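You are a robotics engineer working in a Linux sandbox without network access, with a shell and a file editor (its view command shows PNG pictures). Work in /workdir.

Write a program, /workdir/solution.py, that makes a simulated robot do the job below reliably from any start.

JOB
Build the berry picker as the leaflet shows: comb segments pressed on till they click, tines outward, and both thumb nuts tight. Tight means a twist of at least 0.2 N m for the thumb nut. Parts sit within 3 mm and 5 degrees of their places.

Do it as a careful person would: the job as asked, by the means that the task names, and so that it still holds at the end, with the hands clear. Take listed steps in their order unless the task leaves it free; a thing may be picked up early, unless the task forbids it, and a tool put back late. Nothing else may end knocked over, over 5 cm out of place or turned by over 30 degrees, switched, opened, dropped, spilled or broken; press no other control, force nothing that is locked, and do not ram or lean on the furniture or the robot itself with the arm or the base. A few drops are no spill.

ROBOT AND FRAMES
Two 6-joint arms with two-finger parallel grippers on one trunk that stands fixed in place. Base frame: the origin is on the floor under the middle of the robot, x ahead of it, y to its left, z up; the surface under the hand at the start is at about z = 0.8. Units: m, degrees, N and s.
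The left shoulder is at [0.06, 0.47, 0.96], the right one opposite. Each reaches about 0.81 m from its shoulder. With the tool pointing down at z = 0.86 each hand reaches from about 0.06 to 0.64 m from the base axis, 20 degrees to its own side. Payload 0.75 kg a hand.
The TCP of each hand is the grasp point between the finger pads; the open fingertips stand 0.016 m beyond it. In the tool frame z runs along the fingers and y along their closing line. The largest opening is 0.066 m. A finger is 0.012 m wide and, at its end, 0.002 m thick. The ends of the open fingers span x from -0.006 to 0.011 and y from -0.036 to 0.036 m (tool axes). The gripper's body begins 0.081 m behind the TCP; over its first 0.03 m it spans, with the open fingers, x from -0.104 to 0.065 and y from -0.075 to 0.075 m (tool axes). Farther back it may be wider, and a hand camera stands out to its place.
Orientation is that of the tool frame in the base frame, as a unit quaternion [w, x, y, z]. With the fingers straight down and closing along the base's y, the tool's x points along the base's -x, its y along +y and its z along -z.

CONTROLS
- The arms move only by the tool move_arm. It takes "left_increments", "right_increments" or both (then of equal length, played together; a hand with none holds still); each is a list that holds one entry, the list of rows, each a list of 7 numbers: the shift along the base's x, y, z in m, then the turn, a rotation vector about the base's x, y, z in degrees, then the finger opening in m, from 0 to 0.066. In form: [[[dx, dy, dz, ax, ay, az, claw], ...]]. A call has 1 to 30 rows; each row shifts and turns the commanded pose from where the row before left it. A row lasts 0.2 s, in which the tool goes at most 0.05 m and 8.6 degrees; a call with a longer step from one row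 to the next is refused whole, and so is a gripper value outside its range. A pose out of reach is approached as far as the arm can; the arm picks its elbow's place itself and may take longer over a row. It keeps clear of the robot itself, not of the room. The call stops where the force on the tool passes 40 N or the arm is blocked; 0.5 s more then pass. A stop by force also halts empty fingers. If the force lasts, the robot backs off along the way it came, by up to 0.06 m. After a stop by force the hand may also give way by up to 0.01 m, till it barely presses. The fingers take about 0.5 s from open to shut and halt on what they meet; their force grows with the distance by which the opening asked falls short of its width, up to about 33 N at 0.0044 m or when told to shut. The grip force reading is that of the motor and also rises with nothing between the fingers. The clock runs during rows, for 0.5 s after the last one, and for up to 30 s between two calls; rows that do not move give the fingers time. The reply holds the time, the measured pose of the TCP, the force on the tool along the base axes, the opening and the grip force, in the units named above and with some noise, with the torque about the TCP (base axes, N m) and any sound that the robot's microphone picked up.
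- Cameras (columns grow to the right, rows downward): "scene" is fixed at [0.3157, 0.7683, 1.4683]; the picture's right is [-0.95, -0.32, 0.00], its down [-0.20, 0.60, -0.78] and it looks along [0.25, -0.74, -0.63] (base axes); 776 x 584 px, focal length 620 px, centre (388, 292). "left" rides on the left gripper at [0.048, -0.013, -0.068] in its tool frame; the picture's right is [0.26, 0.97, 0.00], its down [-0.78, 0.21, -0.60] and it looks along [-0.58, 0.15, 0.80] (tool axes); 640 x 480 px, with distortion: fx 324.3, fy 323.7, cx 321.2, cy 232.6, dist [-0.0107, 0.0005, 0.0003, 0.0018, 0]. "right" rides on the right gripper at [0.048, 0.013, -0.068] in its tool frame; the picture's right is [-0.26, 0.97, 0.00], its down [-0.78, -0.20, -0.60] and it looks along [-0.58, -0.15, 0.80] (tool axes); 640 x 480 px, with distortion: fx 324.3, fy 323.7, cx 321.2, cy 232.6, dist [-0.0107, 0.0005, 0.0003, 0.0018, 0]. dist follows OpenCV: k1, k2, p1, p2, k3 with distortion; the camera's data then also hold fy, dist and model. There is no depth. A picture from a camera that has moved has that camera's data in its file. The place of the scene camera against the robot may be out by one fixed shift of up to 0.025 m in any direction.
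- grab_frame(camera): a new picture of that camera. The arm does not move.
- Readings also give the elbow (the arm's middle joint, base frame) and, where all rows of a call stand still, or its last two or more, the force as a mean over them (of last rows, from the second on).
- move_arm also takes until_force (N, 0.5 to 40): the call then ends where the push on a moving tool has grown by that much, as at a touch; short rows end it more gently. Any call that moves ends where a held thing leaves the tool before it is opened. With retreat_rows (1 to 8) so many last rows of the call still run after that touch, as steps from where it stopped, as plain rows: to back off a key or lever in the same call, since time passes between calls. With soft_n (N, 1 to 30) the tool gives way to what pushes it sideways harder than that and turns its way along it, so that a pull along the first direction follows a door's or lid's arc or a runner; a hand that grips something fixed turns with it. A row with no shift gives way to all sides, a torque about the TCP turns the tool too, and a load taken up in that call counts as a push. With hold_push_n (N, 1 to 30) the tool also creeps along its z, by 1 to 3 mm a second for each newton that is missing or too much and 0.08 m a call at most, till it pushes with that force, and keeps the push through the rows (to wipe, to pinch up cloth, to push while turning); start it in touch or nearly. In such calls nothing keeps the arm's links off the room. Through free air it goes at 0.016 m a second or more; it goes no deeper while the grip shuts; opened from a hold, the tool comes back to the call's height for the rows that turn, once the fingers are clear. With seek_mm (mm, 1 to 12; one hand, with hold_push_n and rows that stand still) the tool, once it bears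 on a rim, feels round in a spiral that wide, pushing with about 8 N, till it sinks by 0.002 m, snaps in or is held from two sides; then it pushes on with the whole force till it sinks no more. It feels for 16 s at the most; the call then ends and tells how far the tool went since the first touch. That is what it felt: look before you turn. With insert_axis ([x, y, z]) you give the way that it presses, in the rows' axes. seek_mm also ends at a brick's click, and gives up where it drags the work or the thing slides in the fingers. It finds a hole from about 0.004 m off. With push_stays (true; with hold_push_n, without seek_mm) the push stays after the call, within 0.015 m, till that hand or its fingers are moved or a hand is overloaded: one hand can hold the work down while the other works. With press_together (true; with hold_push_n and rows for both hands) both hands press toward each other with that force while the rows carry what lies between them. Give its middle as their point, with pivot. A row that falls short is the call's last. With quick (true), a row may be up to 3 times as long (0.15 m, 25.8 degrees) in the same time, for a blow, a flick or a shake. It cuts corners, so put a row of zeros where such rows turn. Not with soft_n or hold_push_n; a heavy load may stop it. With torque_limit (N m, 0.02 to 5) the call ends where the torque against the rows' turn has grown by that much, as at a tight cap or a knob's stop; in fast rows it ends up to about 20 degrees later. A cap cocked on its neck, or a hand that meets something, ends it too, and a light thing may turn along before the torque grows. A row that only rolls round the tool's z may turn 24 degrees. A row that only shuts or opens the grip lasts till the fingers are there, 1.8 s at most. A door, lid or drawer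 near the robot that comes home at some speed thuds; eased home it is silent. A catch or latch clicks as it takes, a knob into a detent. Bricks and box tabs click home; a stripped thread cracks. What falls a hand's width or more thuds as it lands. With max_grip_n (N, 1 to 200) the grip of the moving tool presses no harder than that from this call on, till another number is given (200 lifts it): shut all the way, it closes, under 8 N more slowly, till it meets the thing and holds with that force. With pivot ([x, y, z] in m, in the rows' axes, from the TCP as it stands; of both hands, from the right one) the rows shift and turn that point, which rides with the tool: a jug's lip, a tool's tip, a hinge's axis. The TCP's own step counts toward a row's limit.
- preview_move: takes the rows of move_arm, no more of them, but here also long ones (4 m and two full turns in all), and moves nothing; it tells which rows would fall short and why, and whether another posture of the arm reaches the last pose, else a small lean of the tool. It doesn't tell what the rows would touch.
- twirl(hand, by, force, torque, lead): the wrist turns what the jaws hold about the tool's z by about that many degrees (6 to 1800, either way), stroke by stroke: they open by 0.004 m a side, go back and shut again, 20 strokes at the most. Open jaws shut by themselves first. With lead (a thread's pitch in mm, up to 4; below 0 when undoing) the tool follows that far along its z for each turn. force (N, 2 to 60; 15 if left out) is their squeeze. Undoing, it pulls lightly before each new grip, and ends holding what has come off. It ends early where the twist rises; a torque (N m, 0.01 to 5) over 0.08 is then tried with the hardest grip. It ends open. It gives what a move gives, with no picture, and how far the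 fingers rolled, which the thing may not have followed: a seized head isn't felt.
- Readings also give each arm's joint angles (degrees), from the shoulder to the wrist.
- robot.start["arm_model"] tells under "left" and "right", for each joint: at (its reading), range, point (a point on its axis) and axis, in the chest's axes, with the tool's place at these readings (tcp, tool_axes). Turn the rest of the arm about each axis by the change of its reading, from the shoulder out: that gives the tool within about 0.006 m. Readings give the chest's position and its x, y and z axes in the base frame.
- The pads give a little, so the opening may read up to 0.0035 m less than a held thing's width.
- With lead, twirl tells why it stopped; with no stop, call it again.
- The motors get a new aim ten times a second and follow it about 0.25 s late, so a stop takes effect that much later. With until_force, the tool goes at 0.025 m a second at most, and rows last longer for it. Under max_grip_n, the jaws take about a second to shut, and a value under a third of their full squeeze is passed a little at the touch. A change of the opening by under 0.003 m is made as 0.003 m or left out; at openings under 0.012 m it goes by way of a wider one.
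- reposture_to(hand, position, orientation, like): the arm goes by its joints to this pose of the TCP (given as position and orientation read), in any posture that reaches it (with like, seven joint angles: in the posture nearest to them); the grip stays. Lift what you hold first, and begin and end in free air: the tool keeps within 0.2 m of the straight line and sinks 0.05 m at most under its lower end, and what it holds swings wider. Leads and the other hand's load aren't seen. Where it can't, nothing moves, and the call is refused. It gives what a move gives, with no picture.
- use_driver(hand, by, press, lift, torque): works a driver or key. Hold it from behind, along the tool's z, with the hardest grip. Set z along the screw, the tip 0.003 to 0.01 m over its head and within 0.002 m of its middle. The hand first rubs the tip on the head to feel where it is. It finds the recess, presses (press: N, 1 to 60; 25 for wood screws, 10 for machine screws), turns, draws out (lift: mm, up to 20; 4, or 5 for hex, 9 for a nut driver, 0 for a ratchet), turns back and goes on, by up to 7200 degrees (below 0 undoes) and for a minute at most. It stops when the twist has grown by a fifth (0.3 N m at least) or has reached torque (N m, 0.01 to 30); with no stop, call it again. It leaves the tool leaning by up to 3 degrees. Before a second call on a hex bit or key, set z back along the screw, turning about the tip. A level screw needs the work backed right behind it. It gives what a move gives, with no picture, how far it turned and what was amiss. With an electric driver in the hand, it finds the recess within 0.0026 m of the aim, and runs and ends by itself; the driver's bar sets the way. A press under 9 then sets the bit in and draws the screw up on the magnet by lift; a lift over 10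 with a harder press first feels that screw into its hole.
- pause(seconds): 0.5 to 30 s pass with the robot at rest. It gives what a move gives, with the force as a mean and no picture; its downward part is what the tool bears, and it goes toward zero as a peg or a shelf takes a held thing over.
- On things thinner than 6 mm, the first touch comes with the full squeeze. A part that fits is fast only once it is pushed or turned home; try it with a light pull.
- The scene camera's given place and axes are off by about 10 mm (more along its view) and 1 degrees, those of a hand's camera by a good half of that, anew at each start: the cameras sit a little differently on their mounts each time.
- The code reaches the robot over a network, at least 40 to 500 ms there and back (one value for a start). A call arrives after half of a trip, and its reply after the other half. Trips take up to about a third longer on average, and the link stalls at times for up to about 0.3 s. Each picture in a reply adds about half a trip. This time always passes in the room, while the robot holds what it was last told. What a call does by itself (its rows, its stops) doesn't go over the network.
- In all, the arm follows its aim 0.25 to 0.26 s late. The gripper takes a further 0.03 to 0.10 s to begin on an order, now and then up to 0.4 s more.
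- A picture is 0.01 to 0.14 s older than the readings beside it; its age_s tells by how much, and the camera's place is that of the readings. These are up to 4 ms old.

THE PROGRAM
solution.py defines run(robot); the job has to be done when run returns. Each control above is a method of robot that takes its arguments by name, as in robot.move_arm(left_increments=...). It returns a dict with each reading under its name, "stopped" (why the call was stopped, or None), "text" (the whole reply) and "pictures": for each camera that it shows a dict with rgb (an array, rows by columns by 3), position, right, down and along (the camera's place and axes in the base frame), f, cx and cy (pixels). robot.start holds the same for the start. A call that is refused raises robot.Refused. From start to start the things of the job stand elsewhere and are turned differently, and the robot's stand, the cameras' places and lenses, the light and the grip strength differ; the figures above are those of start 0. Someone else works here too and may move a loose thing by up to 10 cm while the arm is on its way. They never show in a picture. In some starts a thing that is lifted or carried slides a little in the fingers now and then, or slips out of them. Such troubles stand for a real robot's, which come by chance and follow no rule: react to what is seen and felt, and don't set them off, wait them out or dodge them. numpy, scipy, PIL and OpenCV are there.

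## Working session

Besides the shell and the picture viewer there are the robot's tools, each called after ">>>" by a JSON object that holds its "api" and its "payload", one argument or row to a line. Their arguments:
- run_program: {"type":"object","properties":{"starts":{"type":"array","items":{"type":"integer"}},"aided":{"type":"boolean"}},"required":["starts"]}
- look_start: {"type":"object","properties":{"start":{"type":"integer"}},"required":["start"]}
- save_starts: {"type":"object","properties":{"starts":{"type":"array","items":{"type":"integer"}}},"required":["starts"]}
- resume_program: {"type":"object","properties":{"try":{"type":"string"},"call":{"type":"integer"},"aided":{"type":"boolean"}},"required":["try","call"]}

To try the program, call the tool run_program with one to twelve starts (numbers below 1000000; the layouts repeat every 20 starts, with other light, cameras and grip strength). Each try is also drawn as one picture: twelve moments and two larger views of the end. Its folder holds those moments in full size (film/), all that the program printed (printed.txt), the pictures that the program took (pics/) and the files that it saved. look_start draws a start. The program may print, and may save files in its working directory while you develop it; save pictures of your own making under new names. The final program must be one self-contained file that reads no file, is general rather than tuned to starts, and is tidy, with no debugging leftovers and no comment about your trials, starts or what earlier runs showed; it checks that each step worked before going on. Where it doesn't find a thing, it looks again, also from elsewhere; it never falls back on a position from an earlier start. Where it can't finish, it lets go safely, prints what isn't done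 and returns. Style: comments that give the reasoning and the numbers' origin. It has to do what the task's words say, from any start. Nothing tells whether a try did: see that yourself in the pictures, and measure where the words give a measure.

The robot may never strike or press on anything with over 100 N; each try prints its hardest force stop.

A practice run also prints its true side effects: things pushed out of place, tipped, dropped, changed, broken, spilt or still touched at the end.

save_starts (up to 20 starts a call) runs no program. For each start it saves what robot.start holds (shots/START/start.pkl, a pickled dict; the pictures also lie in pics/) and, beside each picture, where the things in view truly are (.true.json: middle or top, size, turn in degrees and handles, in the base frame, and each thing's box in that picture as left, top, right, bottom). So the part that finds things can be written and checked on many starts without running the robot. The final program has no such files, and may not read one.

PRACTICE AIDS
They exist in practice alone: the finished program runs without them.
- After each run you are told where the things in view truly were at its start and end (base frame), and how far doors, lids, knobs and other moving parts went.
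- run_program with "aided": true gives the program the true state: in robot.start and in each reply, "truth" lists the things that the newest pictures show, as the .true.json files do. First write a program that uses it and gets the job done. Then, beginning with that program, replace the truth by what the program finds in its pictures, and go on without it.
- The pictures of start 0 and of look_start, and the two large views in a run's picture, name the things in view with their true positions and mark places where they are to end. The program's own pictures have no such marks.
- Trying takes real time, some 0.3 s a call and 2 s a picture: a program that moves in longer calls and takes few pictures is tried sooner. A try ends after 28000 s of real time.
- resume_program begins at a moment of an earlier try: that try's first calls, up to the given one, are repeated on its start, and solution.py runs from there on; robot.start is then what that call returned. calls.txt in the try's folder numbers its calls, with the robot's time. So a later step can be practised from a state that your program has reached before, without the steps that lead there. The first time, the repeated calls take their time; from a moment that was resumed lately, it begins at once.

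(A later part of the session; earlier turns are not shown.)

```bash
cd /workdir && for s in 100 110 105 112 108 114; do echo "== $s"; grep -nE "^(STEP|Trying again|WILL DROP|DROPPED|END|carry|found|TIDY|DRAW OUT|STOPPED|ALL DONE|LEFT|ANCHOR|REFUSED)" runs/036_start$s/log.txt | awk 'NR>14' | cut -c1-150; done | head -230
```

```text
== 100
96:found comb 0.76 [-92. -20.  -0.] 76 0
105:STEP side
106:TIDY
107:carry comb right 0.0 lean 0 [-0.09 -0.02 -0.  ] [-0.09 -0.12  0.  ]
120:carry side left 1.1 lean 15 [0.08 0.22 0.01] [0.   0.06 0.01]
128:WILL DROP ['left', 15, 0.022]
131:DROPPED ON PURPOSE
132:Trying again: the side has slipped out of the fingers
146:carry side left 1.2 lean -15 [0.08 0.28 0.01] [0.   0.06 0.01]
220:Trying again: the side does not go on
238:found side 0.92 [-56. 285.   0.] 0 0
239:found side 0.89 [-56. 285.   0.] 0 0
263:found side 1.04 [-56. 285.  -0.] 0 0
264:found side 1.00 [-56. 285.  -0.] 0 0
275:carry side left 3.6 lean -10 [-0.06  0.29 -0.  ] [0.   0.06 0.01]
278:Trying again: the side is not where it was
299:found comb 0.85 [ 33. 137.  -0.] -7 0
300:found side 0.73 [ 34. 127.   7.] -4 81
317:found comb 0.90 [ 33. 137.  -0.] -6 0
318:found side 0.78 [ 34. 127.   6.] -4 80
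399:found nut 1.09 [  47. -100.   -0.] 9 0
400:found bar 1.06 [  10. -270.   -0.] 0 0
401:found back 1.04 [ 131. -250.    6.] 0 0
404:found side 0.97 [-56. 285.  -0.] 0 0
405:found nut 0.95 [-179. -169.   -0.] 9 0
406:found gate 0.94 [  80. -250.    6.] 0 0
411:found lid 0.88 [ -98. -290.   -0.] 127 0
412:found comb 0.87 [-14. 343.  -0.] -159 0
414:found comb 0.85 [-166.  125.   -0.] 169 0
415:found comb 0.85 [-141.  338.   -0.] -150 0
416:found comb 0.83 [ -85. -119.   -0.] 179 0
417:found comb 0.82 [-110.  238.   -0.] 168 0
419:found comb 0.81 [ 33. 137.  -0.] -6 0
420:found side 0.79 [ 34. 127.   7.] -4 81
553:found bar 1.11 [  11. -270.   -0.] 0 0
554:found nut 1.10 [ 47. -99.  -0.] 9 0
555:found nut 1.09 [-179. -168.   -0.] 9 0
556:found side 1.07 [-55. 285.   0.] 0 0
557:found back 1.04 [ 131. -249.    6.] 0 0
562:found comb 0.94 [-141.  339.   -0.] -151 0
564:found lid 0.92 [ -98. -289.   -1.] 127 0
565:found gate 0.92 [  82. -250.    6.] 0 0
569:found comb 0.90 [ 34. 137.  -0.] -6 0
571:found comb 0.87 [-166.  125.   -0.] 169 0
573:found comb 0.82 [ -84. -119.   -0.] 178 0
574:found comb 0.80 [-14. 343.  -0.] -158 0
575:found comb 0.80 [-110.  238.   -0.] 169 0
578:found side 0.78 [ 34. 127.   7.] -4 81
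614:carry side left 3.3 lean 10 [-0.06  0.29  0.  ] [0.   0.06 0.01]
657:STEP back
658:carry back right 0.8 lean 10 [ 0.13 -0.25  0.01] [-0.13 -0.15  0.  ]
666:WILL DROP ['right', 16, 0.021]
669:DROPPED ON PURPOSE
670:Trying again: the back has slipped out of the fingers
688:found back 0.95 [ 112. -358.    8.] 132 83
698:found back 1.00 [ 112. -357.   11.] 130 82
702:TIDY
703:carry back right 4.9 lean 150 [ 0.11 -0.36  0.01] [ 0.14 -0.08  0.01]
716:TIDY
717:carry back right 5.1 lean -25 [ 0.14 -0.08  0.01] [ 0.12 -0.08  0.01]
730:TIDY
731:carry back right 10.1 lean 135 [ 0.12 -0.08  0.01] [ 0.15 -0.17  0.05]
744:TIDY
745:carry back right 8.6 lean 45 [ 0.15 -0.17  0.05] [ 0.15 -0.15  0.  ]
758:carry back right 2.9 lean 20 [ 0.15 -0.15  0.  ] [-0.13 -0.15  0.  ]
771:carry back left 5.8 lean -30 [-0.13 -0.15  0.  ] [ 0.06 -0.01  0.01]
813:STEP side
814:Trying again: no fingertip gets there
817:Trying again: no fingertip gets there
820:Trying again: no fingertip gets there
875:found bar 1.04 [  10. -270.   -0.] 0 0
876:found gate 1.00 [  83. -237.    6.] 0 0
877:found nut 0.99 [-180. -168.   -0.] 9 0
878:found nut 0.96 [  46. -100.   -0.] 9 0
881:found lid 0.93 [ -98. -290.   -0.] 127 0
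882:found comb 0.91 [-141.  338.   -0.] -151 0
883:found comb 0.87 [-110.  238.   -0.] 168 0
885:found comb 0.86 [ -84. -119.    0.] 179 0
886:found comb 0.85 [-165.  125.    0.] 170 0
887:found comb 0.85 [ 33. 137.  -0.] -6 0
891:found comb 0.80 [-14. 343.  -0.] -159 0
909:found side 0.70 [ 33. 127.   6.] -3 90
987:found bar 1.11 [  11. -270.   -0.] 0 0
988:found nut 1.11 [-179. -168.   -0.] 9 0
989:found nut 1.08 [  47. -100.   -0.] 9 0
991:found comb 0.94 [-110.  238.   -0.] 168 0
993:found lid 0.93 [ -98. -289.   -1.] 127 0
994:found comb 0.91 [-141.  339.   -0.] -151 0
995:found comb 0.91 [ -84. -119.   -0.] 178 0
996:found comb 0.88 [ 33. 137.  -0.] -7 0
997:found gate 0.87 [  83. -237.    6.] 0 1
998:found side 0.86 [ 33. 128.   6.] -2 90
999:found comb 0.83 [-166.  125.   -0.] 169 0
1017:found comb 0.73 [-14. 343.  -0.] -158 0
1033:DRAW OUT side left [34.78 96.54 12.76] [-28.4  49.2   0. ]
1043:found side 0.91 [ 29. 133.   6.] -2 89
1057:found side 0.91 [ 29. 133.   6.] -2 90
1063:DRAW OUT side left [ 30.39 102.32  12.99] [20.6  35.68  0.  ]
1070:found side 0.86 [ 29. 135.   6.] -2 89
1078:found side 0.90 [ 29. 135.   6.] -2 90
1081:Trying again: no fingertip gets there
1084:Trying again: no fingertip gets there
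1087:Trying again: no fingertip gets there
1090:END too many troubles
== 110
97:found side 0.69 [ 80. 280.   6.] 0 0
105:STEP side
106:TIDY
107:carry nut right 0.0 lean 0 [-0.1  -0.03 -0.  ] [-0.1  -0.12  0.  ]
120:TIDY
121:carry comb left 0.0 lean 0 [-0.11  0.07 -0.  ] [-0.1  0.1  0. ]
134:carry side left 0.8 lean 10 [0.08 0.22 0.01] [0.   0.06 0.01]
179:STEP side
180:carry side left 3.0 lean -20 [0.08 0.28 0.01] [-0.13 -0.15  0.  ]
193:carry side right 0.6 lean 10 [-0.13 -0.15  0.  ] [-0.02 -0.07  0.01]
253:Trying again: the side does not go on
271:found side 0.97 [ -85. -194.   -0.] 140 0
291:found side 0.98 [ -85. -194.    0.] 140 0
300:carry side right 0.8 lean -10 [-0.09 -0.19  0.  ] [-0.02 -0.07  0.01]
353:STEP gate
354:carry gate right 2.4 lean 20 [ 0.08 -0.25  0.01] [-0.05 -0.01  0.02]
362:WILL DROP ['right', 12, 0.016]
365:DROPPED ON PURPOSE
366:Trying again: the gate has slipped out of the fingers
386:found gate 0.82 [  76. -250.   29.] 180 121
399:found gate 0.80 [  83. -248.    4.] -179 93
404:Trying again: no fingertip gets there
407:Trying again: no fingertip gets there
469:found nut 1.20 [-163. -200.   -0.] 9 0
470:found nut 1.14 [ -98. -119.   -0.] 0 0
472:found bar 1.08 [  10. -270.   -0.] 0 0
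474:found back 0.91 [ 130. -250.    6.] 0 0
477:found gate 0.86 [  83. -251.    2.] 179 89
480:found comb 0.84 [ 62. -91.   0.] 13 0
481:found comb 0.84 [-47. 268.  -0.] 20 0
482:found comb 0.82 [-42. 304.  -0.] 0 0
483:found lid 0.81 [-111. -371.   -0.] 75 0
484:found comb 0.81 [  8. 182.  -0.] 86 0
485:found comb 0.80 [-102.  105.   -0.] -21 0
486:found comb 0.78 [-42. 207.  -0.] 0 0
588:found nut 1.16 [-163. -200.   -0.] 10 0
589:found bar 1.15 [  10. -270.   -0.] 0 0
590:found nut 1.09 [ -99. -119.   -0.] 0 0
594:found back 0.94 [ 130. -250.    6.] 0 0
597:found comb 0.90 [ 62. -91.  -0.] 13 0
599:found comb 0.90 [-42. 208.  -0.] 0 0
600:found comb 0.90 [-42. 304.  -0.] 0 0
602:found comb 0.87 [  8. 182.  -0.] 85 0
603:found comb 0.86 [-47. 268.  -0.] 20 0
604:found comb 0.85 [-101.  106.   -0.] -20 0
605:found lid 0.83 [-111. -371.   -0.] 75 0
607:found gate 0.79 [  75. -250.   29.] -179 121
632:DRAW OUT gate right [  34.42 -250.09    7.99] [ 0.   57.93  0.  ]
643:found gate 0.81 [  89. -212.    2.] -179 88
659:found gate 0.69 [  90. -212.    4.] -180 90
667:Trying again: no fingertip gets there
670:DRAW OUT gate right [  41.62 -212.11    8.36] [-14.67  54.74   0.  ]
679:found gate 0.75 [  84. -178.    2.] 179 88
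695:found gate 0.65 [  83. -176.    1.] 176 88
704:carry gate right 1.5 lean 180 [ 0.08 -0.18  0.  ] [-0.03 -0.23  0.  ]
712:Trying again: the gate is not between the fingers
726:found gate 0.62 [  61. -182.   -0.] 178 1
738:found gate 0.57 [ 106. -177.    3.] 178 88
740:carry gate right 5.0 lean -5 [ 0.11 -0.18  0.  ] [-0.03 -0.23  0.  ]
748:Trying again: the gate is not between the fingers
751:END too many troubles
== 105
102:found side 0.75 [ 80. 220.   6.] 0 0
115:found side 0.82 [ 80. 220.   6.] 0 0
123:STEP comb
124:carry comb right 0.3 lean 5 [-0.14  0.04 -0.  ] [-0.05  0.04  0.01]
132:WILL DROP ['right', 8, 0.031]
135:DROPPED ON PURPOSE
136:Trying again: the comb has slipped out of the fingers
145:found comb 0.73 [-140.   43.   -0.] 66 0
154:found comb 0.86 [-141.   42.   -0.] 66 0
158:carry comb right 0.4 lean -10 [-0.14  0.04 -0.  ] [-0.05  0.04  0.01]
183:STEP comb
184:carry comb left 6.8 lean 35 [-0.04  0.11 -0.  ] [-0.05  0.03  0.01]
187:Trying again: the comb is not where it was
198:found comb 0.86 [-58. 163.  -0.] 7 0
210:found comb 0.88 [-59. 163.  -0.] 7 0
215:carry comb left 0.0 lean 0 [-0.07  0.2  -0.  ] [-0.17  0.14  0.  ]
223:WILL DROP ['left', 13, 0.031]
226:DROPPED ON PURPOSE
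227:Trying again: the comb has slipped out of the fingers
242:found comb 0.83 [-80. 198.  -0.] -7 0
260:found comb 0.88 [-79. 198.  -0.] -7 0
267:carry comb left 0.1 lean -5 [-0.06  0.16 -0.  ] [-0.1   0.15  0.  ]
280:carry comb right 2.4 lean 20 [-0.1   0.15  0.  ] [-0.05  0.03  0.01]
310:STEP bar
311:carry bar right 0.0 lean 0 [ 0.   -0.32 -0.  ] [-0.14  0.04  0.01]
319:WILL DROP ['right', 18, 0.029]
322:DROPPED ON PURPOSE
323:Trying again: the bar has slipped out of the fingers
338:found bar 1.08 [ -17. -169.   -0.] 17 0
343:found bar 1.14 [ -17. -170.   -0.] 17 0
345:carry bar right 0.0 lean 0 [-0.02 -0.17 -0.  ] [-0.14  0.04  0.01]
383:STEP comb
384:carry comb left 1.7 lean 15 [-0.08  0.2  -0.  ] [-0.14  0.04  0.01]
392:WILL DROP ['left', 18, 0.031]
395:DROPPED ON PURPOSE
396:Trying again: the comb has slipped out of the fingers
410:found nut 1.16 [ -15. -157.   -0.] 9 0
423:found nut 1.16 [ -15. -157.   -0.] 9 0
434:carry comb left 3.2 lean -20 [-0.15  0.38 -0.  ] [-0.14  0.04  0.01]
453:Trying again: the comb is held up on its way in
466:found comb 0.97 [-100.  167.   -0.] -60 0
467:found comb 0.86 [-100.  167.   -0.] -60 0
480:found comb 1.05 [-100.  166.   -0.] -60 0
481:found comb 0.94 [-100.  166.   -0.] -60 0
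485:carry comb right 4.1 lean 20 [-0.1   0.17 -0.  ] [-0.14  0.04  0.01]
488:Trying again: the comb is not where it was
551:found nut 1.17 [ -1. 144.  -0.] 9 0
552:found nut 1.16 [ -15. -158.   -0.] 6 0
555:found comb 0.90 [-100.  167.   -0.] -60 0
556:found back 0.90 [ 130. -251.    6.] 0 0
557:found lid 0.89 [-130. -200.   -0.] 3 0
559:found side 0.87 [ 80. 280.   6.] 0 0
560:found comb 0.87 [ -9. 267.  -0.] -74 0
562:found comb 0.84 [-24. 406. -15.] 4 0
563:found gate 0.84 [  81. -250.    6.] -2 0
578:found comb 0.62 [ 166. -404.   -6.] 155 87
656:found nut 1.19 [ -1. 144.  -0.] 6 0
657:found nut 1.17 [ -15. -157.   -0.] 9 0
660:found back 1.03 [ 131. -250.    6.] 0 0
662:found lid 0.97 [-130. -200.   -1.] 4 0
663:found comb 0.96 [-100.  167.   -0.] -60 0
665:found side 0.91 [ 80. 280.   6.] 0 0
```

```bash
cd /workdir && sed -n 146,221p runs/036_start100/log.txt | grep -v "^  \[pic" | cut -c1-170; echo; sed -n 193,254p runs/036_start110/log.txt | grep -v "^  \[pic" | cut -c1-170
```

```text
carry side left 1.2 lean -15 [0.08 0.28 0.01] [0.   0.06 0.01]
   fit side 0.67 n144/144 [-0.3  0.6  0.3  0.2  0.1 -0.1]
   fit side 0.69 n155/155 [ 0.4  0.2  0.3  0.3  0.1 -0.1]
   hover [ 0.32 -0.33 -0.72 -0.02  0.12 -0.1 ]
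   at part [-0.12 -0.14  0.15  0.02 -0.24 -0.11]
   gap 0.012 0.013000000000000001
   fit held side 0.55 n91/91 [-0.1 -0.2 -0.3 -0.2 -0.2  0.1]
   fit held side 0.48 n91/91 [-0.  -0.2 -0.3 -0.2 -0.2 -0. ]
   fit floor 0.72 n161/161 [-0.3 -0.2  0.  -0.   0.  -0. ]
   hover [0.13 0.14 0.37] [-0.02  0.17  0.17]
   fit held side 0.50 n91/91 [-0.1 -0.1 -0.3 -0.1 -0.1  0. ]
   fit floor 0.72 n162/162 [-0.1  0.1  0.1 -0.  -0.  -0. ]
   miss [[0.2, 0.1, 0.3]]
   ENTRY side 0 loops 1 sunk [[0.7, -0.2, 7.5]] [14.9, -16.2, 1.6] time_s: 325.4
   fit held side 0.51 n91/91 [-0.1 -0.2 -0.3 -0.2 -0.1 -0. ]
   fit floor 0.73 n154/154 [ 0.1 -0.   0.  -0.   0.   0. ]
   CHECK [[0.7, -0.2, 7.5]]
   hover [-3.46 -5.83  7.54] [-0.53 -0.4  -0.8 ]
   fit held side 0.51 n91/91 [ 0.5  0.1 -0.1  0.1 -0.9  0.1]
   fit floor 0.76 n92/92 [-1.7 -4.7  0.1 -0.1  0.   1. ]
   miss [[-0.0, -1.7, 8.4]]
   hover [ 0.03 -1.25  6.96] [-0.27 -0.39 -0.09]
   fit held side 0.48 n91/91 [ 0.8  0.3  0.   0.2 -1.4  0.4]
   fit floor 0.77 n91/91 [ 0.5 -0.4  0.  -0.   0.   0.2]
   miss [[-0.0, -0.7, 7.5]]
   ENTRY side 0 loops 2 sunk [[-1.1, 2.7, -12.1]] [4.1, -4.9, 11.7] time_s: 342.6
   hover [-0.5  -0.56  5.68] [-0.16 -0.38  0.1 ]
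   fit held side 0.48 n92/92 [ 0.8  0.6  0.1  0.5 -1.5  0.7]
   fit floor 0.78 n88/88 [-0.2 -0.3 -0.  -0.   0.  -0.2]
   miss [[-0.6, 0.4, 6.0]]
   ENTRY side 1 loops 1 sunk [[-0.9, 1.9, -10.7]] [-1.3, 1.4, 10.9] time_s: 352.6
   hover [-0.51 -0.78 -1.01] [-0.01  0.16 -0.18]
   fit held side 0.38 n93/93 [ 0.6  0.8  0.   0.5 -1.6  1. ]
   fit floor 0.76 n81/81 [-0.2 -0.5  0.1 -0.  -0.  -0.4]
   miss [[-0.9, 0.5, -1.2]]
   ENTRY side 2 loops 1 sunk [[-0.0, 0.3, 2.0]] [4.8, -4.9, 11.4] time_s: 362.8
   hover [-1.4  -0.37 -3.49] [ 0.04  0.24 -0.21]
   fit held side 0.42 n92/92 [ 0.5  0.6  0.1  0.5 -1.4  0.6]
   fit floor 0.80 n78/78 [ 0.3  0.1  0.  -0.  -0.  -0.1]
   miss [[-1.8, -0.8, -3.5]]
   hover [-0.3   0.07 -0.48] [ 0.06 -0.19 -0.13]
   fit held side 0.45 n92/92 [ 0.7  0.5  0.2  0.3 -1.5  0.5]
   fit floor 0.80 n82/82 [ 0.6  0.3  0.1 -0.  -0.  -0.3]
   miss [[-1.0, -0.2, -0.3]]
   ENTRY side 3 loops 2 sunk [[1.0, 0.4, 2.2]] [2.3, -4.2, 9.0] time_s: 377.8
   hover [ 0.43  0.39 -1.37] [ 0.05 -0.04  0.03]
   fit held side 0.40 n93/93 [ 0.6  0.4  0.1  0.2 -1.5  0.5]
   fit floor 0.79 n82/82 [ 0.1  0.3  0.  -0.   0.   0. ]
   miss [[0.3, -0.0, -1.4]]
   ENTRY side 4 loops 1 sunk [[-0.7, 0.5, 2.3]] [-3.9, 5.9, 5.9] time_s: 388.1
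   hover [0.06 0.11 1.27] [-0.23  0.    0.08]
   fit held side 0.40 n93/93 [ 0.6  0.2  0.1  0.  -1.5  0.4]
   fit floor 0.78 n75/75 [ 0.9 -0.1  0.2 -0.  -0.  -0.3]
   miss [[-1.2, 0.2, 1.2]]
   ENTRY side 5 loops 1 sunk [[0.9, -0.0, 3.9]] [-3.0, 4.4, 6.1] time_s: 396.6
   fit held side 0.30 n92/92 [ 0.6  0.3  0.1  0.1 -0.8  0.5]
   fit      SLID 0.44 n90/90 [ 2.   0.3  1.   0.2 -3.   0.2]
   fit floor 0.75 n64/64 [ 0.8 -0.2  0.1 -0.  -0.  -0.3]
   CHECK [[0.5, -0.2, 1.7]]
Trying again: the side does not go on
TRUE [('bar', 10.0, -270.0, 14.0, -90.0, 0), ('side', 1.0, 56.0, 52.0, -90.0, 1), ('side', 31.0, 95.0, 11.0, -95.0, 80), ('back', 130.0, -250.0, 37.0, -90.0, 0), ('gate',

carry side right 0.6 lean 10 [-0.13 -0.15  0.  ] [-0.02 -0.07  0.01]
   fit side 0.63 n163/163 [ 0.4  0.1 -0.   0.2 -0.   0.2]
   fit side 0.68 n160/160 [ 0.2  0.2 -0.  -0.  -0.   0. ]
   hover [-0.29 -0.2  -1.24  0.37 -0.09  0.05]
   at part [ 0.04 -0.02 -0.14  0.08 -0.28 -0.04]
   gap 0.0122 0.013000000000000001
   fit held side 0.69 n91/91 [ 0.1 -0.1 -0.1 -0.1 -0.  -0. ]
   fit held side 0.72 n90/90 [-0.   0.  -0.1  0.1  0.1 -0. ]
   fit floor 0.51 n390/390 [-2.1 -0.2  0.7  0.  -0.  -0.9]
   hover [-0.14  0.27 -3.03] [-0.13  0.22  0.25]
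   fit held side 0.74 n90/90 [-0.1  0.  -0.1  0.   0.1 -0. ]
   fit floor 0.55 n355/355 [-0.7  0.8  0.7  0.  -0.1 -0.1]
   miss [[0.6, -0.5, -3.1]]
   hover [-0.39 -0.06  2.11] [ 0.14 -0.03  0.05]
   fit held side 0.71 n90/90 [-0.   0.  -0.1  0.   0.1 -0. ]
   fit floor 0.55 n361/361 [ 0.4 -0.4  0.4  0.  -0.1 -0.1]
   miss [[-0.7, 0.4, 2.4]]
   ENTRY side 0 loops 2 sunk [[-0.8, -0.5, 0.3]] [3.5, 4.7, 9.8] time_s: 295.3
   hover [-0.29 -0.95 -4.43] [-0.41  0.29 -0.05]
   fit held side 0.72 n89/89 [ 0.2 -0.  -0.1 -0.  -0.3 -0. ]
   fit floor 0.54 n350/350 [-0.1  0.2  0.7  0.  -0.   0.1]
   miss [[0.0, -1.2, -4.7]]
   hover [0.03 0.35 3.36] [ 0.31 -0.08  0.03]
   fit held side 0.68 n89/89 [ 0.2 -0.  -0.1 -0.  -0.3 -0.1]
   fit floor 0.50 n364/364 [ 0.2 -0.2  0.5  0.  -0.1 -0.1]
   miss [[-0.0, 0.5, 3.5]]
   ENTRY side 1 loops 2 sunk [[-0.3, -1.3, 0.7]] [6.1, 6.5, 8.7] time_s: 307.7
   hover [0.55 0.01 1.82] [-0.01 -0.21 -0.17]
   fit held side 0.71 n88/88 [ 0.4  0.1 -0.1  0.1 -0.6  0.1]
   fit floor 0.53 n388/388 [ 0.3 -0.   0.8  0.   0.   0.2]
   miss [[0.3, 0.1, 1.7]]
   ENTRY side 2 loops 1 sunk [[-0.2, -0.6, 1.2]] [3.8, 3.9, 10.7] time_s: 316.0
   hover [-0.8   1.09  0.17] [-0.01 -0.01 -0.14]
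   fit held side 0.68 n88/88 [ 0.7  0.1 -0.1  0.1 -1.   0.2]
   fit floor 0.55 n369/369 [-0.1  0.2  0.8  0.  -0.  -0.1]
   miss [[-0.2, 1.0, 0.2]]
   ENTRY side 3 loops 1 sunk [[-0.3, -1.3, 1.4]] [1.4, 0.5, 7.6] time_s: 324.1
   hover [ 0.28  0.11 -1.95] [ 0.01  0.12 -0.03]
   fit held side 0.66 n88/88 [ 0.8  0.1 -0.1  0.  -1.1  0.2]
   fit floor 0.53 n366/366 [-0.2  0.2  0.7  0.  -0.  -0. ]
   miss [[0.7, -0.1, -1.9]]
   ENTRY side 4 loops 1 sunk [[0.0, 0.5, 1.3]] [-2.5, -2.0, 5.1] time_s: 332.4
   hover [-0.39 -0.4  -1.13] [-0.15 -0.07  0.1 ]
   fit held side 0.65 n88/88 [ 0.9  0.2 -0.1  0.2 -1.3  0.3]
   fit      SLID 0.75 n91/91 [ 1.7  0.3  0.4  0.3 -2.1  0.1]
   fit floor 0.52 n392/392 [ 0.4 -0.1  0.9  0.1  0.   0.1]
   miss [[0.0, -0.1, -0.7]]
   ENTRY side 5 loops 1 sunk [[3.0, -0.7, 1.1]] [0.5, 2.3, 6.0] time_s: 340.8
Trying again: the side does not go on
TRUE [('bar', 10.0, -270.0, 14.0, -90.0, 0), ('side', -22.0, -67.0, 125.0, -89.0, 1), ('side', -23.0, 56.0, 41.0, -89.0, 0), ('back', 130.0, -250.0, 37.0, -90.0, 0), ('ga
```

```bash
cd /workdir && cat src/c_zparts.py
```

```text
# ---------------------------------------------------------------------------
# The parts, in mm, measured from many views of them. Each has its origin in the
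# middle of its underside and the floor's axes: x from the comb to the back, z up.
# ---------------------------------------------------------------------------
PLATE = 9.0          # thickness of the floor and of the handle plate
WALL = 62.0          # height of the sides and the back
ROD_X, ROD_Y, ROD_TOP = 11.5, 61.5, 94.0
COMB_X, COMB_PITCH = -54.0, 18.0
BACK_X, NOTCH_X = 59.0, -30.0


def make_floor():
    s = Shape()
    s.box((-65, 65), (-68, 68), (0, PLATE), WOOD)
    for i, x in itertools.product(range(6), (COMB_X - 5.5, COMB_X + 5.5)):
        stud = (x, (i - 2.5) * COMB_PITCH)
        s.bar(stud, 2, PLATE, PLATE + 10, 2.35, METAL, pitch=4, cone=1.5)
        s.ring(np.r_[stud, PLATE + 10], Z, 1.4, METAL, 4)
    for (x, y), side in itertools.product([(COMB_X, ROD_Y), (50, ROD_Y), (BACK_X, 35)], (-1, 1)):
        s.bar((x, side * y), 2, PLATE, PLATE + 14, 3.0, METAL, cone=1.2)
        s.ring(np.r_[x, side * y, PLATE + 13], Z, 2.9, METAL, 6)
    for side in (-1, 1):
        s.bar((ROD_X, side * ROD_Y), 2, PLATE, ROD_TOP, 2.75, METAL, cone=2)
        s.ring(np.r_[ROD_X, side * ROD_Y, ROD_TOP], Z, 1.9, METAL, 6)
    return s.done()


def make_comb():
    s = Shape()
    s.box((-11, 11), (-8.5, 8.5), (0, 18), BLACK, pitch=1.5)
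    for y in (-4.5, 4.5):
        s.bar((y, 4.0), 0, -87, -11, 1.5, TINE, pitch=4)
    for x in (-5.5, 5.5):
        s.ring(np.r_[x, 0, 0], -Z, 2.6, HOLE, 8)
    return s.done()


def make_bar():
    s = Shape()
    s.prism([(-68, 0), (-55, 0), (-55, 19), (55, 19), (55, 0), (68, 0), (68, 28), (-68, 28)],
            0, -9.8, 9.8, METAL,
            [[(-68, 0), (-55, 0), (-55, 28), (-68, 28)], [(55, 0), (68, 0), (68, 28), (55, 28)],
             [(-68, 19), (68, 19), (68, 28), (-68, 28)]])
    for side in (-1, 1):
        s.ring(np.r_[0, side * ROD_Y, 28], Z, 3.5, HOLE)
        s.ring(np.r_[0, side * ROD_Y, 0], -Z, 3.5, HOLE)
    return s.done()


def make_side():
    s = Shape()
    s.prism([(0, -42), (28.3, -42), (28.3, -65), (41.5, -65), (WALL, -42), (WALL, -35), (53, -35),
             (53, -25), (WALL, -25), (WALL, 65), (0, 65)], 1, -6.5, 6.5, RED,
            [[(0, -42), (53, -42), (53, 65), (0, 65)],
             [(28.3, -65), (41.5, -65), (WALL, -42), (WALL, -35), (28.3, -35)],
             [(28.3, -25), (WALL, -25), (WALL, 65), (28.3, 65)]])
    for x in (ROD_X, 50):
        s.ring(np.r_[x, 0, WALL], Z, 3.4, HOLE)
        s.ring(np.r_[x, 0, 0], -Z, 3.4, HOLE)
    return s.done()


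def make_back():
    s = Shape()
    s.box((-6, 6), (-54, 54), (0, WALL), RED)
    for y in (-35, 35):
        s.ring(np.r_[0, y, WALL], Z, 3.4, HOLE)
    return s.done()


def make_gate():
    s = Shape()
    s.box((-2, 2), (-52, 52), (0, 48), YELLOW)
    s.bar((48, 0), 1, -67, 67, 3.9, YELLOW)
    for side in (-1, 1):
        s.ring(np.r_[0, side * 67, 48], Y * side, 3.9, YELLOW)
    return s.done()


def make_lid():
    """The handle plate."""
    s = Shape()
    s.box((-53.5, 53.5), (-68, 68), (0, PLATE), WOOD)
    for side in (-1, 1):
        s.box(sorted((side * 41.5, side * 50.5)), (-8.5, 8.5), (PLATE, 51), WOOD)
        s.ring(np.r_[0, side * ROD_Y, PLATE], Z, 3.4, HOLE)
        for x in np.arange(-38, 39, 4.0):    # the grip is a barrel, 22 mm across in its middle
            s.edge((x - 1, 0, 41.5), (x + 1, 0, 41.5), X, X, RED, count=1,
                   radius=side * (11.1 - 2.0 * (x / 41.5) ** 2))
    angles = np.arange(8) * np.pi / 4
    s.solid(np.c_[np.cos(angles), np.sin(angles)] * 9.5 + (0, 41.5), 0, -41.5, 41.5)
    return s.done()


def make_nut():
    s = Shape()
    s.bar((0, 0), 2, 4, 15, 13, YELLOW, pitch=2)
    s.ring(np.r_[0, 0, 16], Z, 12.55, YELLOW, 36)
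    s.ring(np.r_[0, 0, 4], -Z, 13, YELLOW, 36)
    s.ring(np.r_[0, 0, 16], Z, 3.05, HOLE, 16)
    s.solid([(-5, -5), (5, -5), (5, 5), (-5, 5)], 2, 0, 4)      # the hub on which it stands
    return s.done()


def make_rack():
    """The half of a rack that holds one thin part."""
    s = Shape()
    s.box((-45, 45), (-22, 22), (0, 18), WOOD, pitch=4)
    return s.done()


def make_space():
    """The room that the picker takes up. Its tines stand out over the board, 11 mm above it."""
    s = Shape()
    s.box((-143, -65), (-52, 52), (-15, 25), TINE, pitch=8)
    s.box((-61, 61), (-64, 64), (0, 100), WOOD, pitch=8)
    return s.done()


def make_board():
    """The work board, with its origin on top."""
    s = Shape()
    s.box((-210, 210), (-380, 380), (-15, 0), BOARD, pitch=12)
    return s.done()


def make_surroundings():
    """What stands round the board and is tall: a grow bag off its left end, the leaflet behind."""
    s = Shape()
    angles = np.arange(20) * np.pi / 10
    for radius, low, high in ((158, -15, 75), (172, 75, 235)):
        s.prism(np.c_[np.cos(angles), np.sin(angles)] * radius + (-16, 581), 2, low, high, BLACK, pitch=25)
    s.box((235, 400), (-500, 500), (-15, 400), BLACK, pitch=100)
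    return s.done()


SHAPES = dict(board=make_board(), surroundings=make_surroundings(),
              floor=make_floor(), comb=make_comb(), bar=make_bar(), side=make_side(),
              back=make_back(), gate=make_gate(), lid=make_lid(), nut=make_nut(),
              rack=make_rack(), space=make_space())


# Where the parts belong on the floor, in the leaflet's order.
SEATS = dict(comb=[(COMB_X, (2.5 - i) * COMB_PITCH, PLATE) for i in range(6)],
             bar=[(COMB_X, 0, PLATE)],
             side=[(0, ROD_Y, PLATE), (0, -ROD_Y, PLATE)],
             back=[(BACK_X, 0, PLATE)],
             gate=[(NOTCH_X, 0, PLATE + 53 + 3.9 - 48)],
             lid=[(ROD_X, 0, PLATE + WALL)],
             nut=[(ROD_X, ROD_Y, 2 * PLATE + WALL), (ROD_X, -ROD_Y, 2 * PLATE + WALL)])
# The way in, from where a part clears its neighbours: x and z from its seat, and a turn about z.
# The back and the gate have little play between the sides, so they go in askew and are squared in there.
WAYS_IN = dict(comb=[(0, 27, 0)], bar=[(0, 32, 0)], side=[(0, 102, 0)], lid=[(0, 40, 0)], nut=[(0, 31, 0)],
               back=[(-22, 74, 28), (-22, 42, 28), (-22, 38, 0), (0, 34, 0)],
               gate=[(0, 73, 26), (0, 34, 26), (0, 29, 0)])
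# Where it has to be threaded on or in: the height above its seat, and the points of it that must hit.
ENTRIES = dict(comb=[(10, [(-11, 0, 0), (11, 0, 0)])],
               bar=[(15, [(0, -ROD_Y, 0), (0, ROD_Y, 0)])],
               side=[(85, [(ROD_X, 0, 0)]), (14, [(50, 0, 0)])],
               back=[(14, [(0, -35, 0), (0, 35, 0)])],
               gate=[(7, [(0, -ROD_Y, 48), (0, ROD_Y, 48)])],
               lid=[(23, [(0, -ROD_Y, 0), (0, ROD_Y, 0)])],
               nut=[(14, [(0, 0, 0)])])
# How many turns about its z leave a part looking the same.
SYMMETRY = dict(board=2, floor=1, comb=1, side=1, bar=2, back=2, gate=2, lid=2, nut=24)
# The thin parts come standing in the slots of racks: a slot's pose in the part's frame.
SLOTS = dict(side=flat(10 * MM, 0, -6 * MM), back=flat(0, 0, -6 * MM, np.pi / 2), gate=flat(0, 0, -6 * MM, np.pi / 2))
# How a part may lie after a fall, as turns in degrees from upright: first the ways from which one
# quarter turn of a hand rights it, then those that take two.
FALLEN = dict(comb=([90 * X, -90 * X, 90 * Y], [180 * X]), bar=([90 * X], [90 * Y, 180 * X]),
              side=([90 * Y], [90 * X, -90 * X, 180 * X]), back=([90 * X], [90 * Y]),
              gate=([], [90 * Y]), nut=([90 * X], [180 * X]))
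# A fallen gate is not righted, but laid into its notches as it is, and swings down by itself.
LAID_FLAT = pose(Z * 48 * MM, rot(-90 * DEG * Y)) @ pose(-Z * 48 * MM)


class Rest:
    """One way for a part to lie: its pose T over a spot on the board, and its shape so turned."""

    def __init__(self, kind, turn, quarters):
        self.T, self.quarters, self.shape = pose(turn=rot(turn * DEG)), quarters, Shape()
        self.T[:2, 3] = -self.T[:2, 2] * SHAPES[kind].middle[2]
        self.T[2, 3] = -apply(self.T, SHAPES[kind].hull)[:, 2].min() if quarters else 0
        self.shape.add(SHAPES[kind], self.T)
        self.shape.done()


@functools.lru_cache(None)
def rests_of(kind):
    """Upright comes first."""
    return [Rest(kind, turn, quarters)
            for quarters, turns in enumerate(([0 * X], *FALLEN.get(kind, ()))) for turn in turns]


@functools.lru_cache(None)
def twins(kind):
    return np.array([pose(turn=rot(Z * 2 * np.pi * i / SYMMETRY[kind])) for i in range(SYMMETRY[kind])])


def rest_of(part):
    """Which of these ways a part lies."""
    return max(rests_of(part.kind), key=lambda rest: ((part.T @ twins(part.kind))[:, 2, :3] @ rest.T[2, :3]).max())
```

```bash
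cd /workdir && sed -n 700,752p runs/036_start110/log.txt | cut -c1-600 | grep -v "cand\|   no "; for s in 101 104 107; do echo == $s; grep -nE "^(STEP|Trying again|carry gate|found gate|TIDY|DRAW OUT|STOPPED)" runs/036_start$s/log.txt | cut -c1-120; done; python - <<'E'
import pickle
s=pickle.load(open('/workdir/shots/0/start.pkl','rb'))
print(s['arm_model']['left']['range'])
E
```

```text
carry gate right 1.5 lean 180 [ 0.08 -0.18  0.  ] [-0.03 -0.23  0.  ]
  [pic 128 call 419]
   fit gate 0.69 n84/84 [-3.   4.9 -0.2 -0.3 -0.4  1.4]
  [pic 129 call 421]
   fit gate 0.75 n80/80 [-0.6  0.6 -0.1  0.3 -0.1  0.9]
   hover [-0.46  0.09 -1.11 -0.03 -0.14 -0.29]
   at part [ 0.32 -0.14  0.24 -0.   -0.11  0.05]
   gap 0.0067 0.0519
Trying again: the gate is not between the fingers
TRUE [('bar', 10.0, -270.0, 14.0, -90.0, 0), ('side', -23.0, -68.0, 41.0, -90.0, 0), ('side', -24.0, 56.0, 41.0, -91.0, 0), ('back', 131.0, -250.0, 37.0, -90.0, 0), ('gate', 60.0, -177.0, 25.0, -92.0, 170), ('lid', -112.0, -371.0, 25.0, 165.0, 0), ('comb', -83.0, 255.0, 9.0, -70.0, 0), ('comb', -81.0, 304.0, 9.0, -90.0, 0), ('comb', -138.0, 119.0, 9.0, -110.0, 0), ('comb', -81.0, 208.0, 9.0, -90.0, 0), ('comb', 24.0, -99.0, 9.0, -77.0, 0), ('comb', 5.0, 144.0, 9.0, -4.0, 0), ('nut', -163.0, -200.0, 8.0, 60.0, 0), ('nut', -99.0, -119.0, 8.0, -169.0, 0), ('back wall block', 106.0, -250.0, 9.0, -
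CHECKPOINT 428 trouble 21:55:01 cpu 400 t 826.9 955.8
  [pic 130 call 431]
  [pic 131 call 433]
  [pic 132 call 435]
found gate 0.62 [  61. -182.   -0.] 178 1
  [pic 133 call 437]
  [pic 134 call 439]
found gate 0.57 [ 106. -177.    3.] 178 88
carry gate right 5.0 lean -5 [ 0.11 -0.18  0.  ] [-0.03 -0.23  0.  ]
  [pic 135 call 441]
   fit gate 0.40 n82/82 [-0.1  2.5  1.  -0.3  0.3  0.2]
  [pic 136 call 443]
   fit gate 0.39 n80/80 [ 0.2 -0.1  0.5  0.1 -0.3  0. ]
   hover [-0.59 -0.06 -2.17  0.16 -0.05 -0.34]
   at part [-0.29  0.    0.2  -0.11  0.12  0.03]
   gap 0.0067 0.0519
Trying again: the gate is not between the fingers
TRUE [('bar', 10.0, -270.0, 14.0, -90.0, 0), ('side', -23.0, -68.0, 41.0, -90.0, 0), ('side', -24.0, 56.0, 41.0, -91.0, 0), ('back', 194.0, -280.0, 37.0, -117.0, 0), ('gate', 61.0, -179.0, 15.0, -93.0, 121), ('lid', -112.0, -371.0, 25.0, 165.0, 0), ('comb', -83.0, 255.0, 9.0, -70.0, 0), ('comb', -81.0, 304.0, 9.0, -90.0, 0), ('comb', -138.0, 119.0, 9.0, -110.0, 0), ('comb', -81.0, 208.0, 9.0, -90.0, 0), ('comb', 24.0, -99.0, 9.0, -77.0, 0), ('comb', 5.0, 144.0, 9.0, -4.0, 0), ('nut', -163.0, -200.0, 8.0, 60.0, 0), ('nut', -99.0, -119.0, 8.0, -169.0, 0), ('back wall block', 171.0, -272.0, 9.0, 
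CHECKPOINT 450 trouble 21:56:31 cpu 416 t 826.9 1005.3
END too many troubles
== 101
82:found gate 0.98 [  80. -250.    6.] 0 0
99:STEP side
100:TIDY
114:TIDY
120:Trying again: the comb is not where it was
150:TIDY
227:STEP side
289:STEP gate
290:carry gate right 0.0 lean 0 [ 0.08 -0.25  0.01] [-0.06  0.02  0.02]
302:Trying again: the gate has slipped out of the fingers
318:found gate 1.01 [  80. -251.    6.] 0 0
324:found gate 0.92 [  81. -251.    6.] 0 0
326:carry gate right 0.0 lean 0 [ 0.08 -0.25  0.01] [-0.06  0.02  0.02]
363:STEP lid
378:Trying again: the lid has slipped out of the fingers
513:STEP nut
526:Trying again: the nut has slipped out of the fingers
== 104
76:found gate 0.97 [  80. -250.    6.] 0 0
93:STEP side
94:TIDY
156:STEP side
213:STEP gate
214:carry gate right 0.1 lean 0 [ 0.08 -0.25  0.01] [-0.03  0.    0.02]
226:Trying again: the gate has slipped out of the fingers
243:found gate 0.75 [  65. -222.   19.] -11 91
250:found gate 0.85 [  65. -222.   19.] -11 86
252:DRAW OUT gate right [ 112.26 -230.61   26.31] [-29.83   7.99   0.  ]
264:found gate 0.88 [  39. -219.   16.] -3 85
278:found gate 0.89 [  39. -218.   17.] -5 84
282:carry gate right 1.6 lean -10 [ 0.04 -0.22  0.02] [0.02 0.   0.07]
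318:STEP lid
333:STOPPED time_s: 533.0 | stopped in row 4 (right hand): the held thing left the tool; the commanded pose is now the m
334:Trying again: the lid has slipped out of the fingers
363:Trying again: the lid is not where it was
433:STEP nut
446:Trying again: the nut has slipped out of the fingers
== 107
95:found gate 0.86 [  80. -250.    6.] 0 0
107:STEP side
151:STEP side
214:STEP gate
215:carry gate right 1.4 lean 15 [ 0.08 -0.25  0.01] [-0.03 -0.    0.02]
225:Trying again: the gate has slipped out of the fingers
236:found gate 1.01 [  80. -249.    6.] 0 0
250:found gate 1.01 [  80. -249.    6.] -1 0
256:carry gate right 1.4 lean 15 [ 0.08 -0.25  0.01] [-0.03 -0.    0.02]
299:STEP lid
314:Trying again: the lid has slipped out of the fingers
397:STEP nut
410:Trying again: the nut has slipped out of the fingers
[[-175.0, 175.0], [-104.0, 70.0], [0.0, 0.0], [2.0, 178.0], [-175.0, 175.0], [-105.0, 126.0], [-175.0, 175.0]]
```

```bash
cd /workdir && for s in 105 112 108 114 102 106; do echo "== $s"; grep -nE "^(STEP|Trying again|END|TIDY|DRAW OUT|STOPPED|ALL DONE|LEFT|ANCHOR|REFUSED)" runs/036_start$s/log.txt | cut -d: -f2- | sed 's/Trying again: //; s/the //g' | cut -c1-50 | tr '\n' ';'; echo; done; sed -n 384,412p runs/036_start105/log.txt | cut -c1-900
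```

```text
== 105
STEP comb;comb has slipped out of fingers;STEP comb;comb is not where it was;comb has slipped out of fingers;STEP bar;bar has slipped out of fingers;STEP comb;comb has slipped out of fingers;comb is held up on its way in;comb is not where it was;comb is held up on its way in;comb is not where it was;comb is held up on its way in;END too many troubles;
== 112
STEP side;TIDY;side has slipped out of fingers;STEP back;back has slipped out of fingers;STEP side;side has slipped out of fingers;TIDY;TIDY;side is held up on its way in;side is held up on its way in;STEP bar;bar has slipped out of fingers;DRAW OUT bar right [ -66.81 -198.45   20.94] [ 17.;TIDY;TIDY;bar sits too crooked in fingers;bar sits too crooked in fingers;TIDY;bar sits too crooked in fingers;TIDY;bar is held up on its way in;bar is held up on its way in;END too many troubles;
== 108
STEP comb;comb has slipped out of fingers;STEP comb;comb is not where it was;comb has slipped out of fingers;STEP bar;bar has slipped out of fingers;STEP comb;comb has slipped out of fingers;TIDY;TIDY;comb is held up on its way in;comb is held up on its way in;STOPPED time_s: 1136.8 | right hand out of reach, ;right arm was stopped on its way;TIDY;STOPPED time_s: 1150.2 | right hand out of reach, ;right arm was stopped on its way;TIDY;STOPPED time_s: 1159.0 | right hand out of reach, ;ANCHOR REFUSED it found no way there; nothing move;STOPPED time_s: 1164.5 | right hand out of reach, ;comb is not met by fingers as it should be;END too many troubles;
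== 114
STEP comb;comb has slipped out of fingers;STEP comb;comb has slipped out of fingers;STEP bar;bar has slipped out of fingers;STEP comb;comb has slipped out of fingers;comb is held up on its way in;comb is held up on its way in;comb is not met by fingers as it should be;comb is held up on its way in;comb is held up on its way in;END too many troubles;
== 102
STEP comb;TIDY;comb has slipped out of fingers;STEP comb;comb has slipped out of fingers;STEP bar;bar has slipped out of fingers;STEP comb;comb has slipped out of fingers;comb is held up on its way in;comb is held up on its way in;comb is held up on its way in;comb is held up on its way in;comb is held up on its way in;END too many troubles;
== 106
STEP side;TIDY;side has slipped out of fingers;TIDY;TIDY;STEP back;back has slipped out of fingers;TIDY;STOPPED time_s: 517.7 | right hand out of reach, a;right arm was stopped on its way;TIDY;TIDY;STEP side;side has slipped out of fingers;TIDY;TIDY;TIDY;side is held up on its way in;side is held up on its way in;side is held up on its way in;side sits too crooked in fingers;LEFT ['bar!'];
carry comb left 1.7 lean 15 [-0.08  0.2  -0.  ] [-0.14  0.04  0.01]
  [pic 92 call 281]
   fit comb 0.62 n91/165 [ 0.3  0.2 -0.  -0.1  0.  -0.1]
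  [pic 93 call 283]
   fit comb 0.68 n91/151 [ 0.1 -0.  -0.1 -0.1  0.   0.2]
   hover [ 0.73 -0.41 -1.15 -0.02  0.02  0.14]
   at part [ 0.15  0.51 -0.33  0.23 -0.03  0.28]
   gap 0.0214 0.022
WILL DROP ['left', 18, 0.031]
  [pic 94 call 289]
   fit held comb 0.68 n68/124 [ 0.  -0.4 -0.3  0.  -0.  -0. ]
DROPPED ON PURPOSE
Trying again: the comb has slipped out of the fingers
TRUE [('bar', -137.0, 36.0, 24.0, 90.0, 0), ('side', 80.0, 280.0, 37.0, -90.0, 0), ('side', 80.0, 220.0, 37.0, -90.0, 0), ('back', 130.0, -250.0, 37.0, -90.0, 0), ('gate', 80.0, -250.0, 32.0, -90.0, 0), ('lid', -130.0, -200.0, 25.0, 94.0, 0), ('comb', -63.0, 403.0, -6.0, -87.0, 0), ('comb', -339.0, -19.0, -806.0, 108.0, 0), ('comb', -164.0, 348.0, 9.0, -29.0, 0), ('comb', -175.0, 81.0, 19.0, -90.0, 0), ('comb', -19.0, 304.0, 9.0, -165.0, 0), ('comb', -175.0, 63.0, 18.0, -91.0, 1), ('nut', -1.0, 144.0, 8.0, 77.0, 0), ('floor', -82.0, 35.0, 47.0, -90.0, 0), ('side wall block', 90.0, 250.0, 9.0, 0.0, 0)]
CHECKPOINT 291 trouble 21:46:16 cpu 268 t 743.7 726.6
  [pic 95 call 295]
  [pic 96 call 297]
  [pic 97 call 299]
         cand nut 0.68 0.96 [ -15. -157.   -0.] 0
         cand nut 0.61 0.32 [ -16. -156.    1.] 0
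         cand nut 0.38 0.61 [ -22. -150.   12.] 89
         cand nut 0.38 0.61 [ -22. -150.   12.] 89
         cand nut 0.41 0.45 [ -23. -147.   14.] 93
         cand nut 0.41 0.45 [ -23. -147.   14.] 92
         cand nut 0.71 0.96 [ -14. -160.   15.] 179
         cand nut 0.71 0.34 [ -14. -159.   16.] 180
found nut 1.16 [ -15. -157.   -0.] 9 0
      no nut 1.15 [ -14. -160.   15.] -84 179
      no nut 0.84 [ -14. -159.   16.] -24 180
```

```bash
cd /workdir && grep -h "STOPPED\|REFUSED" runs/036_start1*/log.txt | cut -c1-230; n=$(grep -n "side is held up" runs/036_start106/log.txt | head -1 | cut -d: -f1); sed -n "$((n-32)),$((n+1))p" runs/036_start106/log.txt | grep -v "^  \[pic" | cut -c1-330;  n=$(grep -n "side is held up" runs/036_start112/log.txt | head -1 | cut -d: -f1); sed -n "$((n-32)),$((n+1))p" runs/036_start112/log.txt | grep -v "^  \[pic" | cut -c1-330
```

```text
STOPPED time_s: 330.7 | left hand out of reach, approached as far as the arm can: row 17 (row 17: joint 5 at its end (1 is at the shoulder); short by 0.004 m and 2.0 degrees) [-16.2, 6.1, -5.3]
STOPPED time_s: 333.1 | left hand out of reach, approached as far as the arm can: row 1 (row 1: joint 5 at its end (1 is at the shoulder); short by 0.016 m and 0.0 degrees) [7.5, -3.0, -2.1]
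STOPPED time_s: 335.4 | left hand out of reach, approached as far as the arm can: row 1 (row 1: joint 5 at its end (1 is at the shoulder); short by 0.018 m and 1.0 degrees) [11.3, -5.7, -0.6]
STOPPED time_s: 337.8 | left hand out of reach, approached as far as the arm can: row 1 (row 1: joint 5 at its end (1 is at the shoulder); short by 0.019 m and 1.0 degrees) [12.6, -6.2, 0.0]
STOPPED time_s: 533.0 | stopped in row 4 (right hand): the held thing left the tool; the commanded pose is now the measured one [-0.1, -0.6, -0.5]
STOPPED time_s: 517.7 | right hand out of reach, approached as far as the arm can: row 28 (row 28: joint 5 at its end (1 is at the shoulder); short by 0.004 m and 1.0 degrees) [-10.7, -12.3, -4.3]
STOPPED time_s: 1136.8 | right hand out of reach, approached as far as the arm can: row 10 (row 10: the arm would meet the robot's body; short by 0.013 m and 0.0 degrees) [1.1, 2.1, 3.9]
STOPPED time_s: 1150.2 | right hand out of reach, approached as far as the arm can: row 1 (row 1: the arm would meet the robot's body; short by 0.003 m and 0.0 degrees) [1.4, 0.9, 4.1]
STOPPED time_s: 1159.0 | right hand out of reach, approached as far as the arm can: row 1 (row 1: the arm would meet the robot's body; short by 0.007 m and 1.0 degrees) [-0.1, -0.2, 3.0]
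ANCHOR REFUSED it found no way there; nothing moved
STOPPED time_s: 1164.5 | right hand out of reach, approached as far as the arm can: row 1 (row 1: the arm would meet the robot's body; short by 0.003 m and 0.0 degrees) [2.0, 4.4, 15.3]
   fit side 0.56 n69/69 [-0.1  0.2  0.4  0.   0.1 -0.2]
   hover [-0.18  0.16 -1.23  0.4  -0.07  0.19]
   at part [-1.38 -0.6   1.25 -0.28 -0.18 -0.07]
   gap 0.0124 0.013000000000000001
   fit held side 0.51 n69/69 [-0.1 -0.4 -0.1 -0.5 -0.  -0.1]
   fit held side 0.50 n70/70 [ 0.1 -0.2 -0.1 -0.3 -0.1 -0. ]
   fit floor 0.51 n202/202 [ 0.4 -0.7 -0.1  0.2 -0.   0.7]
   hover [ 0.28  1.07 -3.6 ] [0.43 0.44 0.05]
   fit held side 0.57 n70/70 [ 0.1 -0.3 -0.1 -0.4 -0.2 -0.1]
   fit floor 0.50 n169/169 [ 0.5  0.5 -0.1  0.1 -0.   0.1]
   miss [[-0.1, 0.5, -3.7]]
   hover [-0.39 -1.    0.1 ] [-0.01 -0.23 -0.04]
   fit held side 0.53 n70/70 [ 0.1 -0.3 -0.1 -0.3 -0.2 -0.1]
   fit floor 0.49 n171/171 [-0.4 -0.1 -0.2  0.2 -0.  -0.1]
   miss [[0.1, -0.7, 0.2]]
   ENTRY side 0 loops 2 sunk [[4.8, -2.9, 11.9]] [-2.2, 8.2, -0.8] time_s: 952.2
   fit held side 0.55 n69/69 [ 0.2 -0.5  0.1 -0.4 -0.4 -0.3]
   fit floor 0.43 n191/191 [-1.2  2.  -0.   0.1  0.  -0.6]
   fit floor 0.45 n193/193 [-1.3  2.  -0.1  0.2  0.  -0.7]
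   CHECK [[2.8, -0.9, 11.9]]
   hover [ 0.29 -8.39 37.13] [-2.55 -1.82 -0.46]
   fit held side 0.14 n77/77 [-0.7 -0.2  0.7  0.4 -0.7 -0.2]
   fit floor 0.38 n125/125 [ 0.4  0.2  0.2  0.1 -0.1 -0.1]
   fit floor 0.38 n125/125 [ 0.4  0.3  0.1  0.1 -0.1 -0. ]
   miss [[-0.1, -8.3, 36.7]]
   hover [ 0.71 -6.97 36.03] [-2.54 -1.71 -0.16]
Trying again: the side is held up on its way in
TRUE [('bar', 10.0, -270.0, 14.0, -90.0, 0), ('side', -13.0, -95.0, 99.0, -87.0, 4), ('side', -11.0, 29.0, 42.0, -89.0, 0), ('back', 47.0, -33.0, 41.0, 90.0, 179), ('gate', 76.0, -243.0, 32.0, -90.0, 7), ('lid', -108.0, -327.0, 25.0, -179.0, 0), ('comb', -80.0, 352.0, 9.0, -90.0, 0), ('comb', -80.0, 304.0, 9.0, -90.0, 0), ('comb
   fit held side 0.16 n52/52 [ 0.1  0.2  0.1 -0.2 -0.   0.3]
   fit      SLID 0.51 n54/54 [ 5.7  0.1  6.9 -0.1 -8.8  0.1]
   fit floor 0.49 n328/328 [-0.1  0.4 -0.7  0.  -0.2 -0.2]
   CHECK [[-1.9, -0.8, -0.9]]
   hover [-0.17  0.2   1.03] [ 0.13 -0.19  0.11]
   fit held side 0.54 n52/52 [ 0.1  0.1  0.5 -0.  -0.5  0.1]
   fit floor 0.51 n301/301 [-0.6 -0.3 -1.  -0.1 -0.1 -0.2]
   miss [[0.7, 0.7, 1.9]]
   ENTRY side 1 loops 1 sunk [[4.3, -0.9, 8.4]] [-0.5, -0.2, 4.6] time_s: 649.6
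   fit held side 0.27 n62/62 [ 0.2  0.2 -0.5 -0.1  0.4  0.1]
   fit      SLID 0.51 n49/49 [  5.6  -0.1   8.3   0.  -10.9  -0.1]
   fit floor 0.52 n263/263 [-0.1  0.3 -0.7 -0.  -0.  -0.1]
   CHECK [[-1.4, -0.9, -1.2]]
   hover [ 0.91 -0.14 -0.48] [0.01 0.11 0.14]
   fit held side 0.43 n53/53 [ 0.3  0.   0.4 -0.1 -0.2 -0. ]
   fit floor 0.53 n238/238 [-0.1  0.1 -0.7 -0.1 -0.   0. ]
   miss [[1.2, -0.2, -0.1]]
   ENTRY side 2 loops 1 sunk [[1.2, 0.0, 7.3]] [3.4, 2.5, 2.9] time_s: 658.3
   fit held side 0.50 n51/51 [ 0.2 -0.   0.3 -0.1 -0.3  0. ]
   fit floor 0.54 n233/233 [-0.3 -0.2 -0.8 -0.  -0.  -0.2]
   CHECK [[0.8, -0.2, 7.2]]
   hover [ 2.83  3.72 27.93] [ 1.51 -1.55 -0.52]
   fit held side 0.10 n77/77 [ 0.1 -0.9 -0.5 -0.6  0.3 -0.2]
   fit floor 0.50 n233/233 [ 0.8  0.3 -1.1 -0.1 -0.1  0.2]
   miss [[1.8, 3.2, 28.2]]
   hover [ 2.45  2.77 24.46] [ 1.26 -1.17 -0.17]
Trying again: the side is held up on its way in
TRUE [('bar', 2.0, -172.0, 14.0, -77.0, 0), ('side', -26.0, 69.0, 41.0, -85.0, 0), ('side', -21.0, -53.0, 97.0, -89.0, 3), ('back', 36.0, 11.0, 41.0, -87.0, 0), ('gate', 78.0, -250.0, 32.0, -89.0, 0), ('comb', 67.0, 368.0, 9.0, 115.0, 0), ('comb', -80.0, 304.0, 9.0, -90.0, 0), ('comb', -81.0, 256.0, 9.0, -89.0, 0), ('comb', -132
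```

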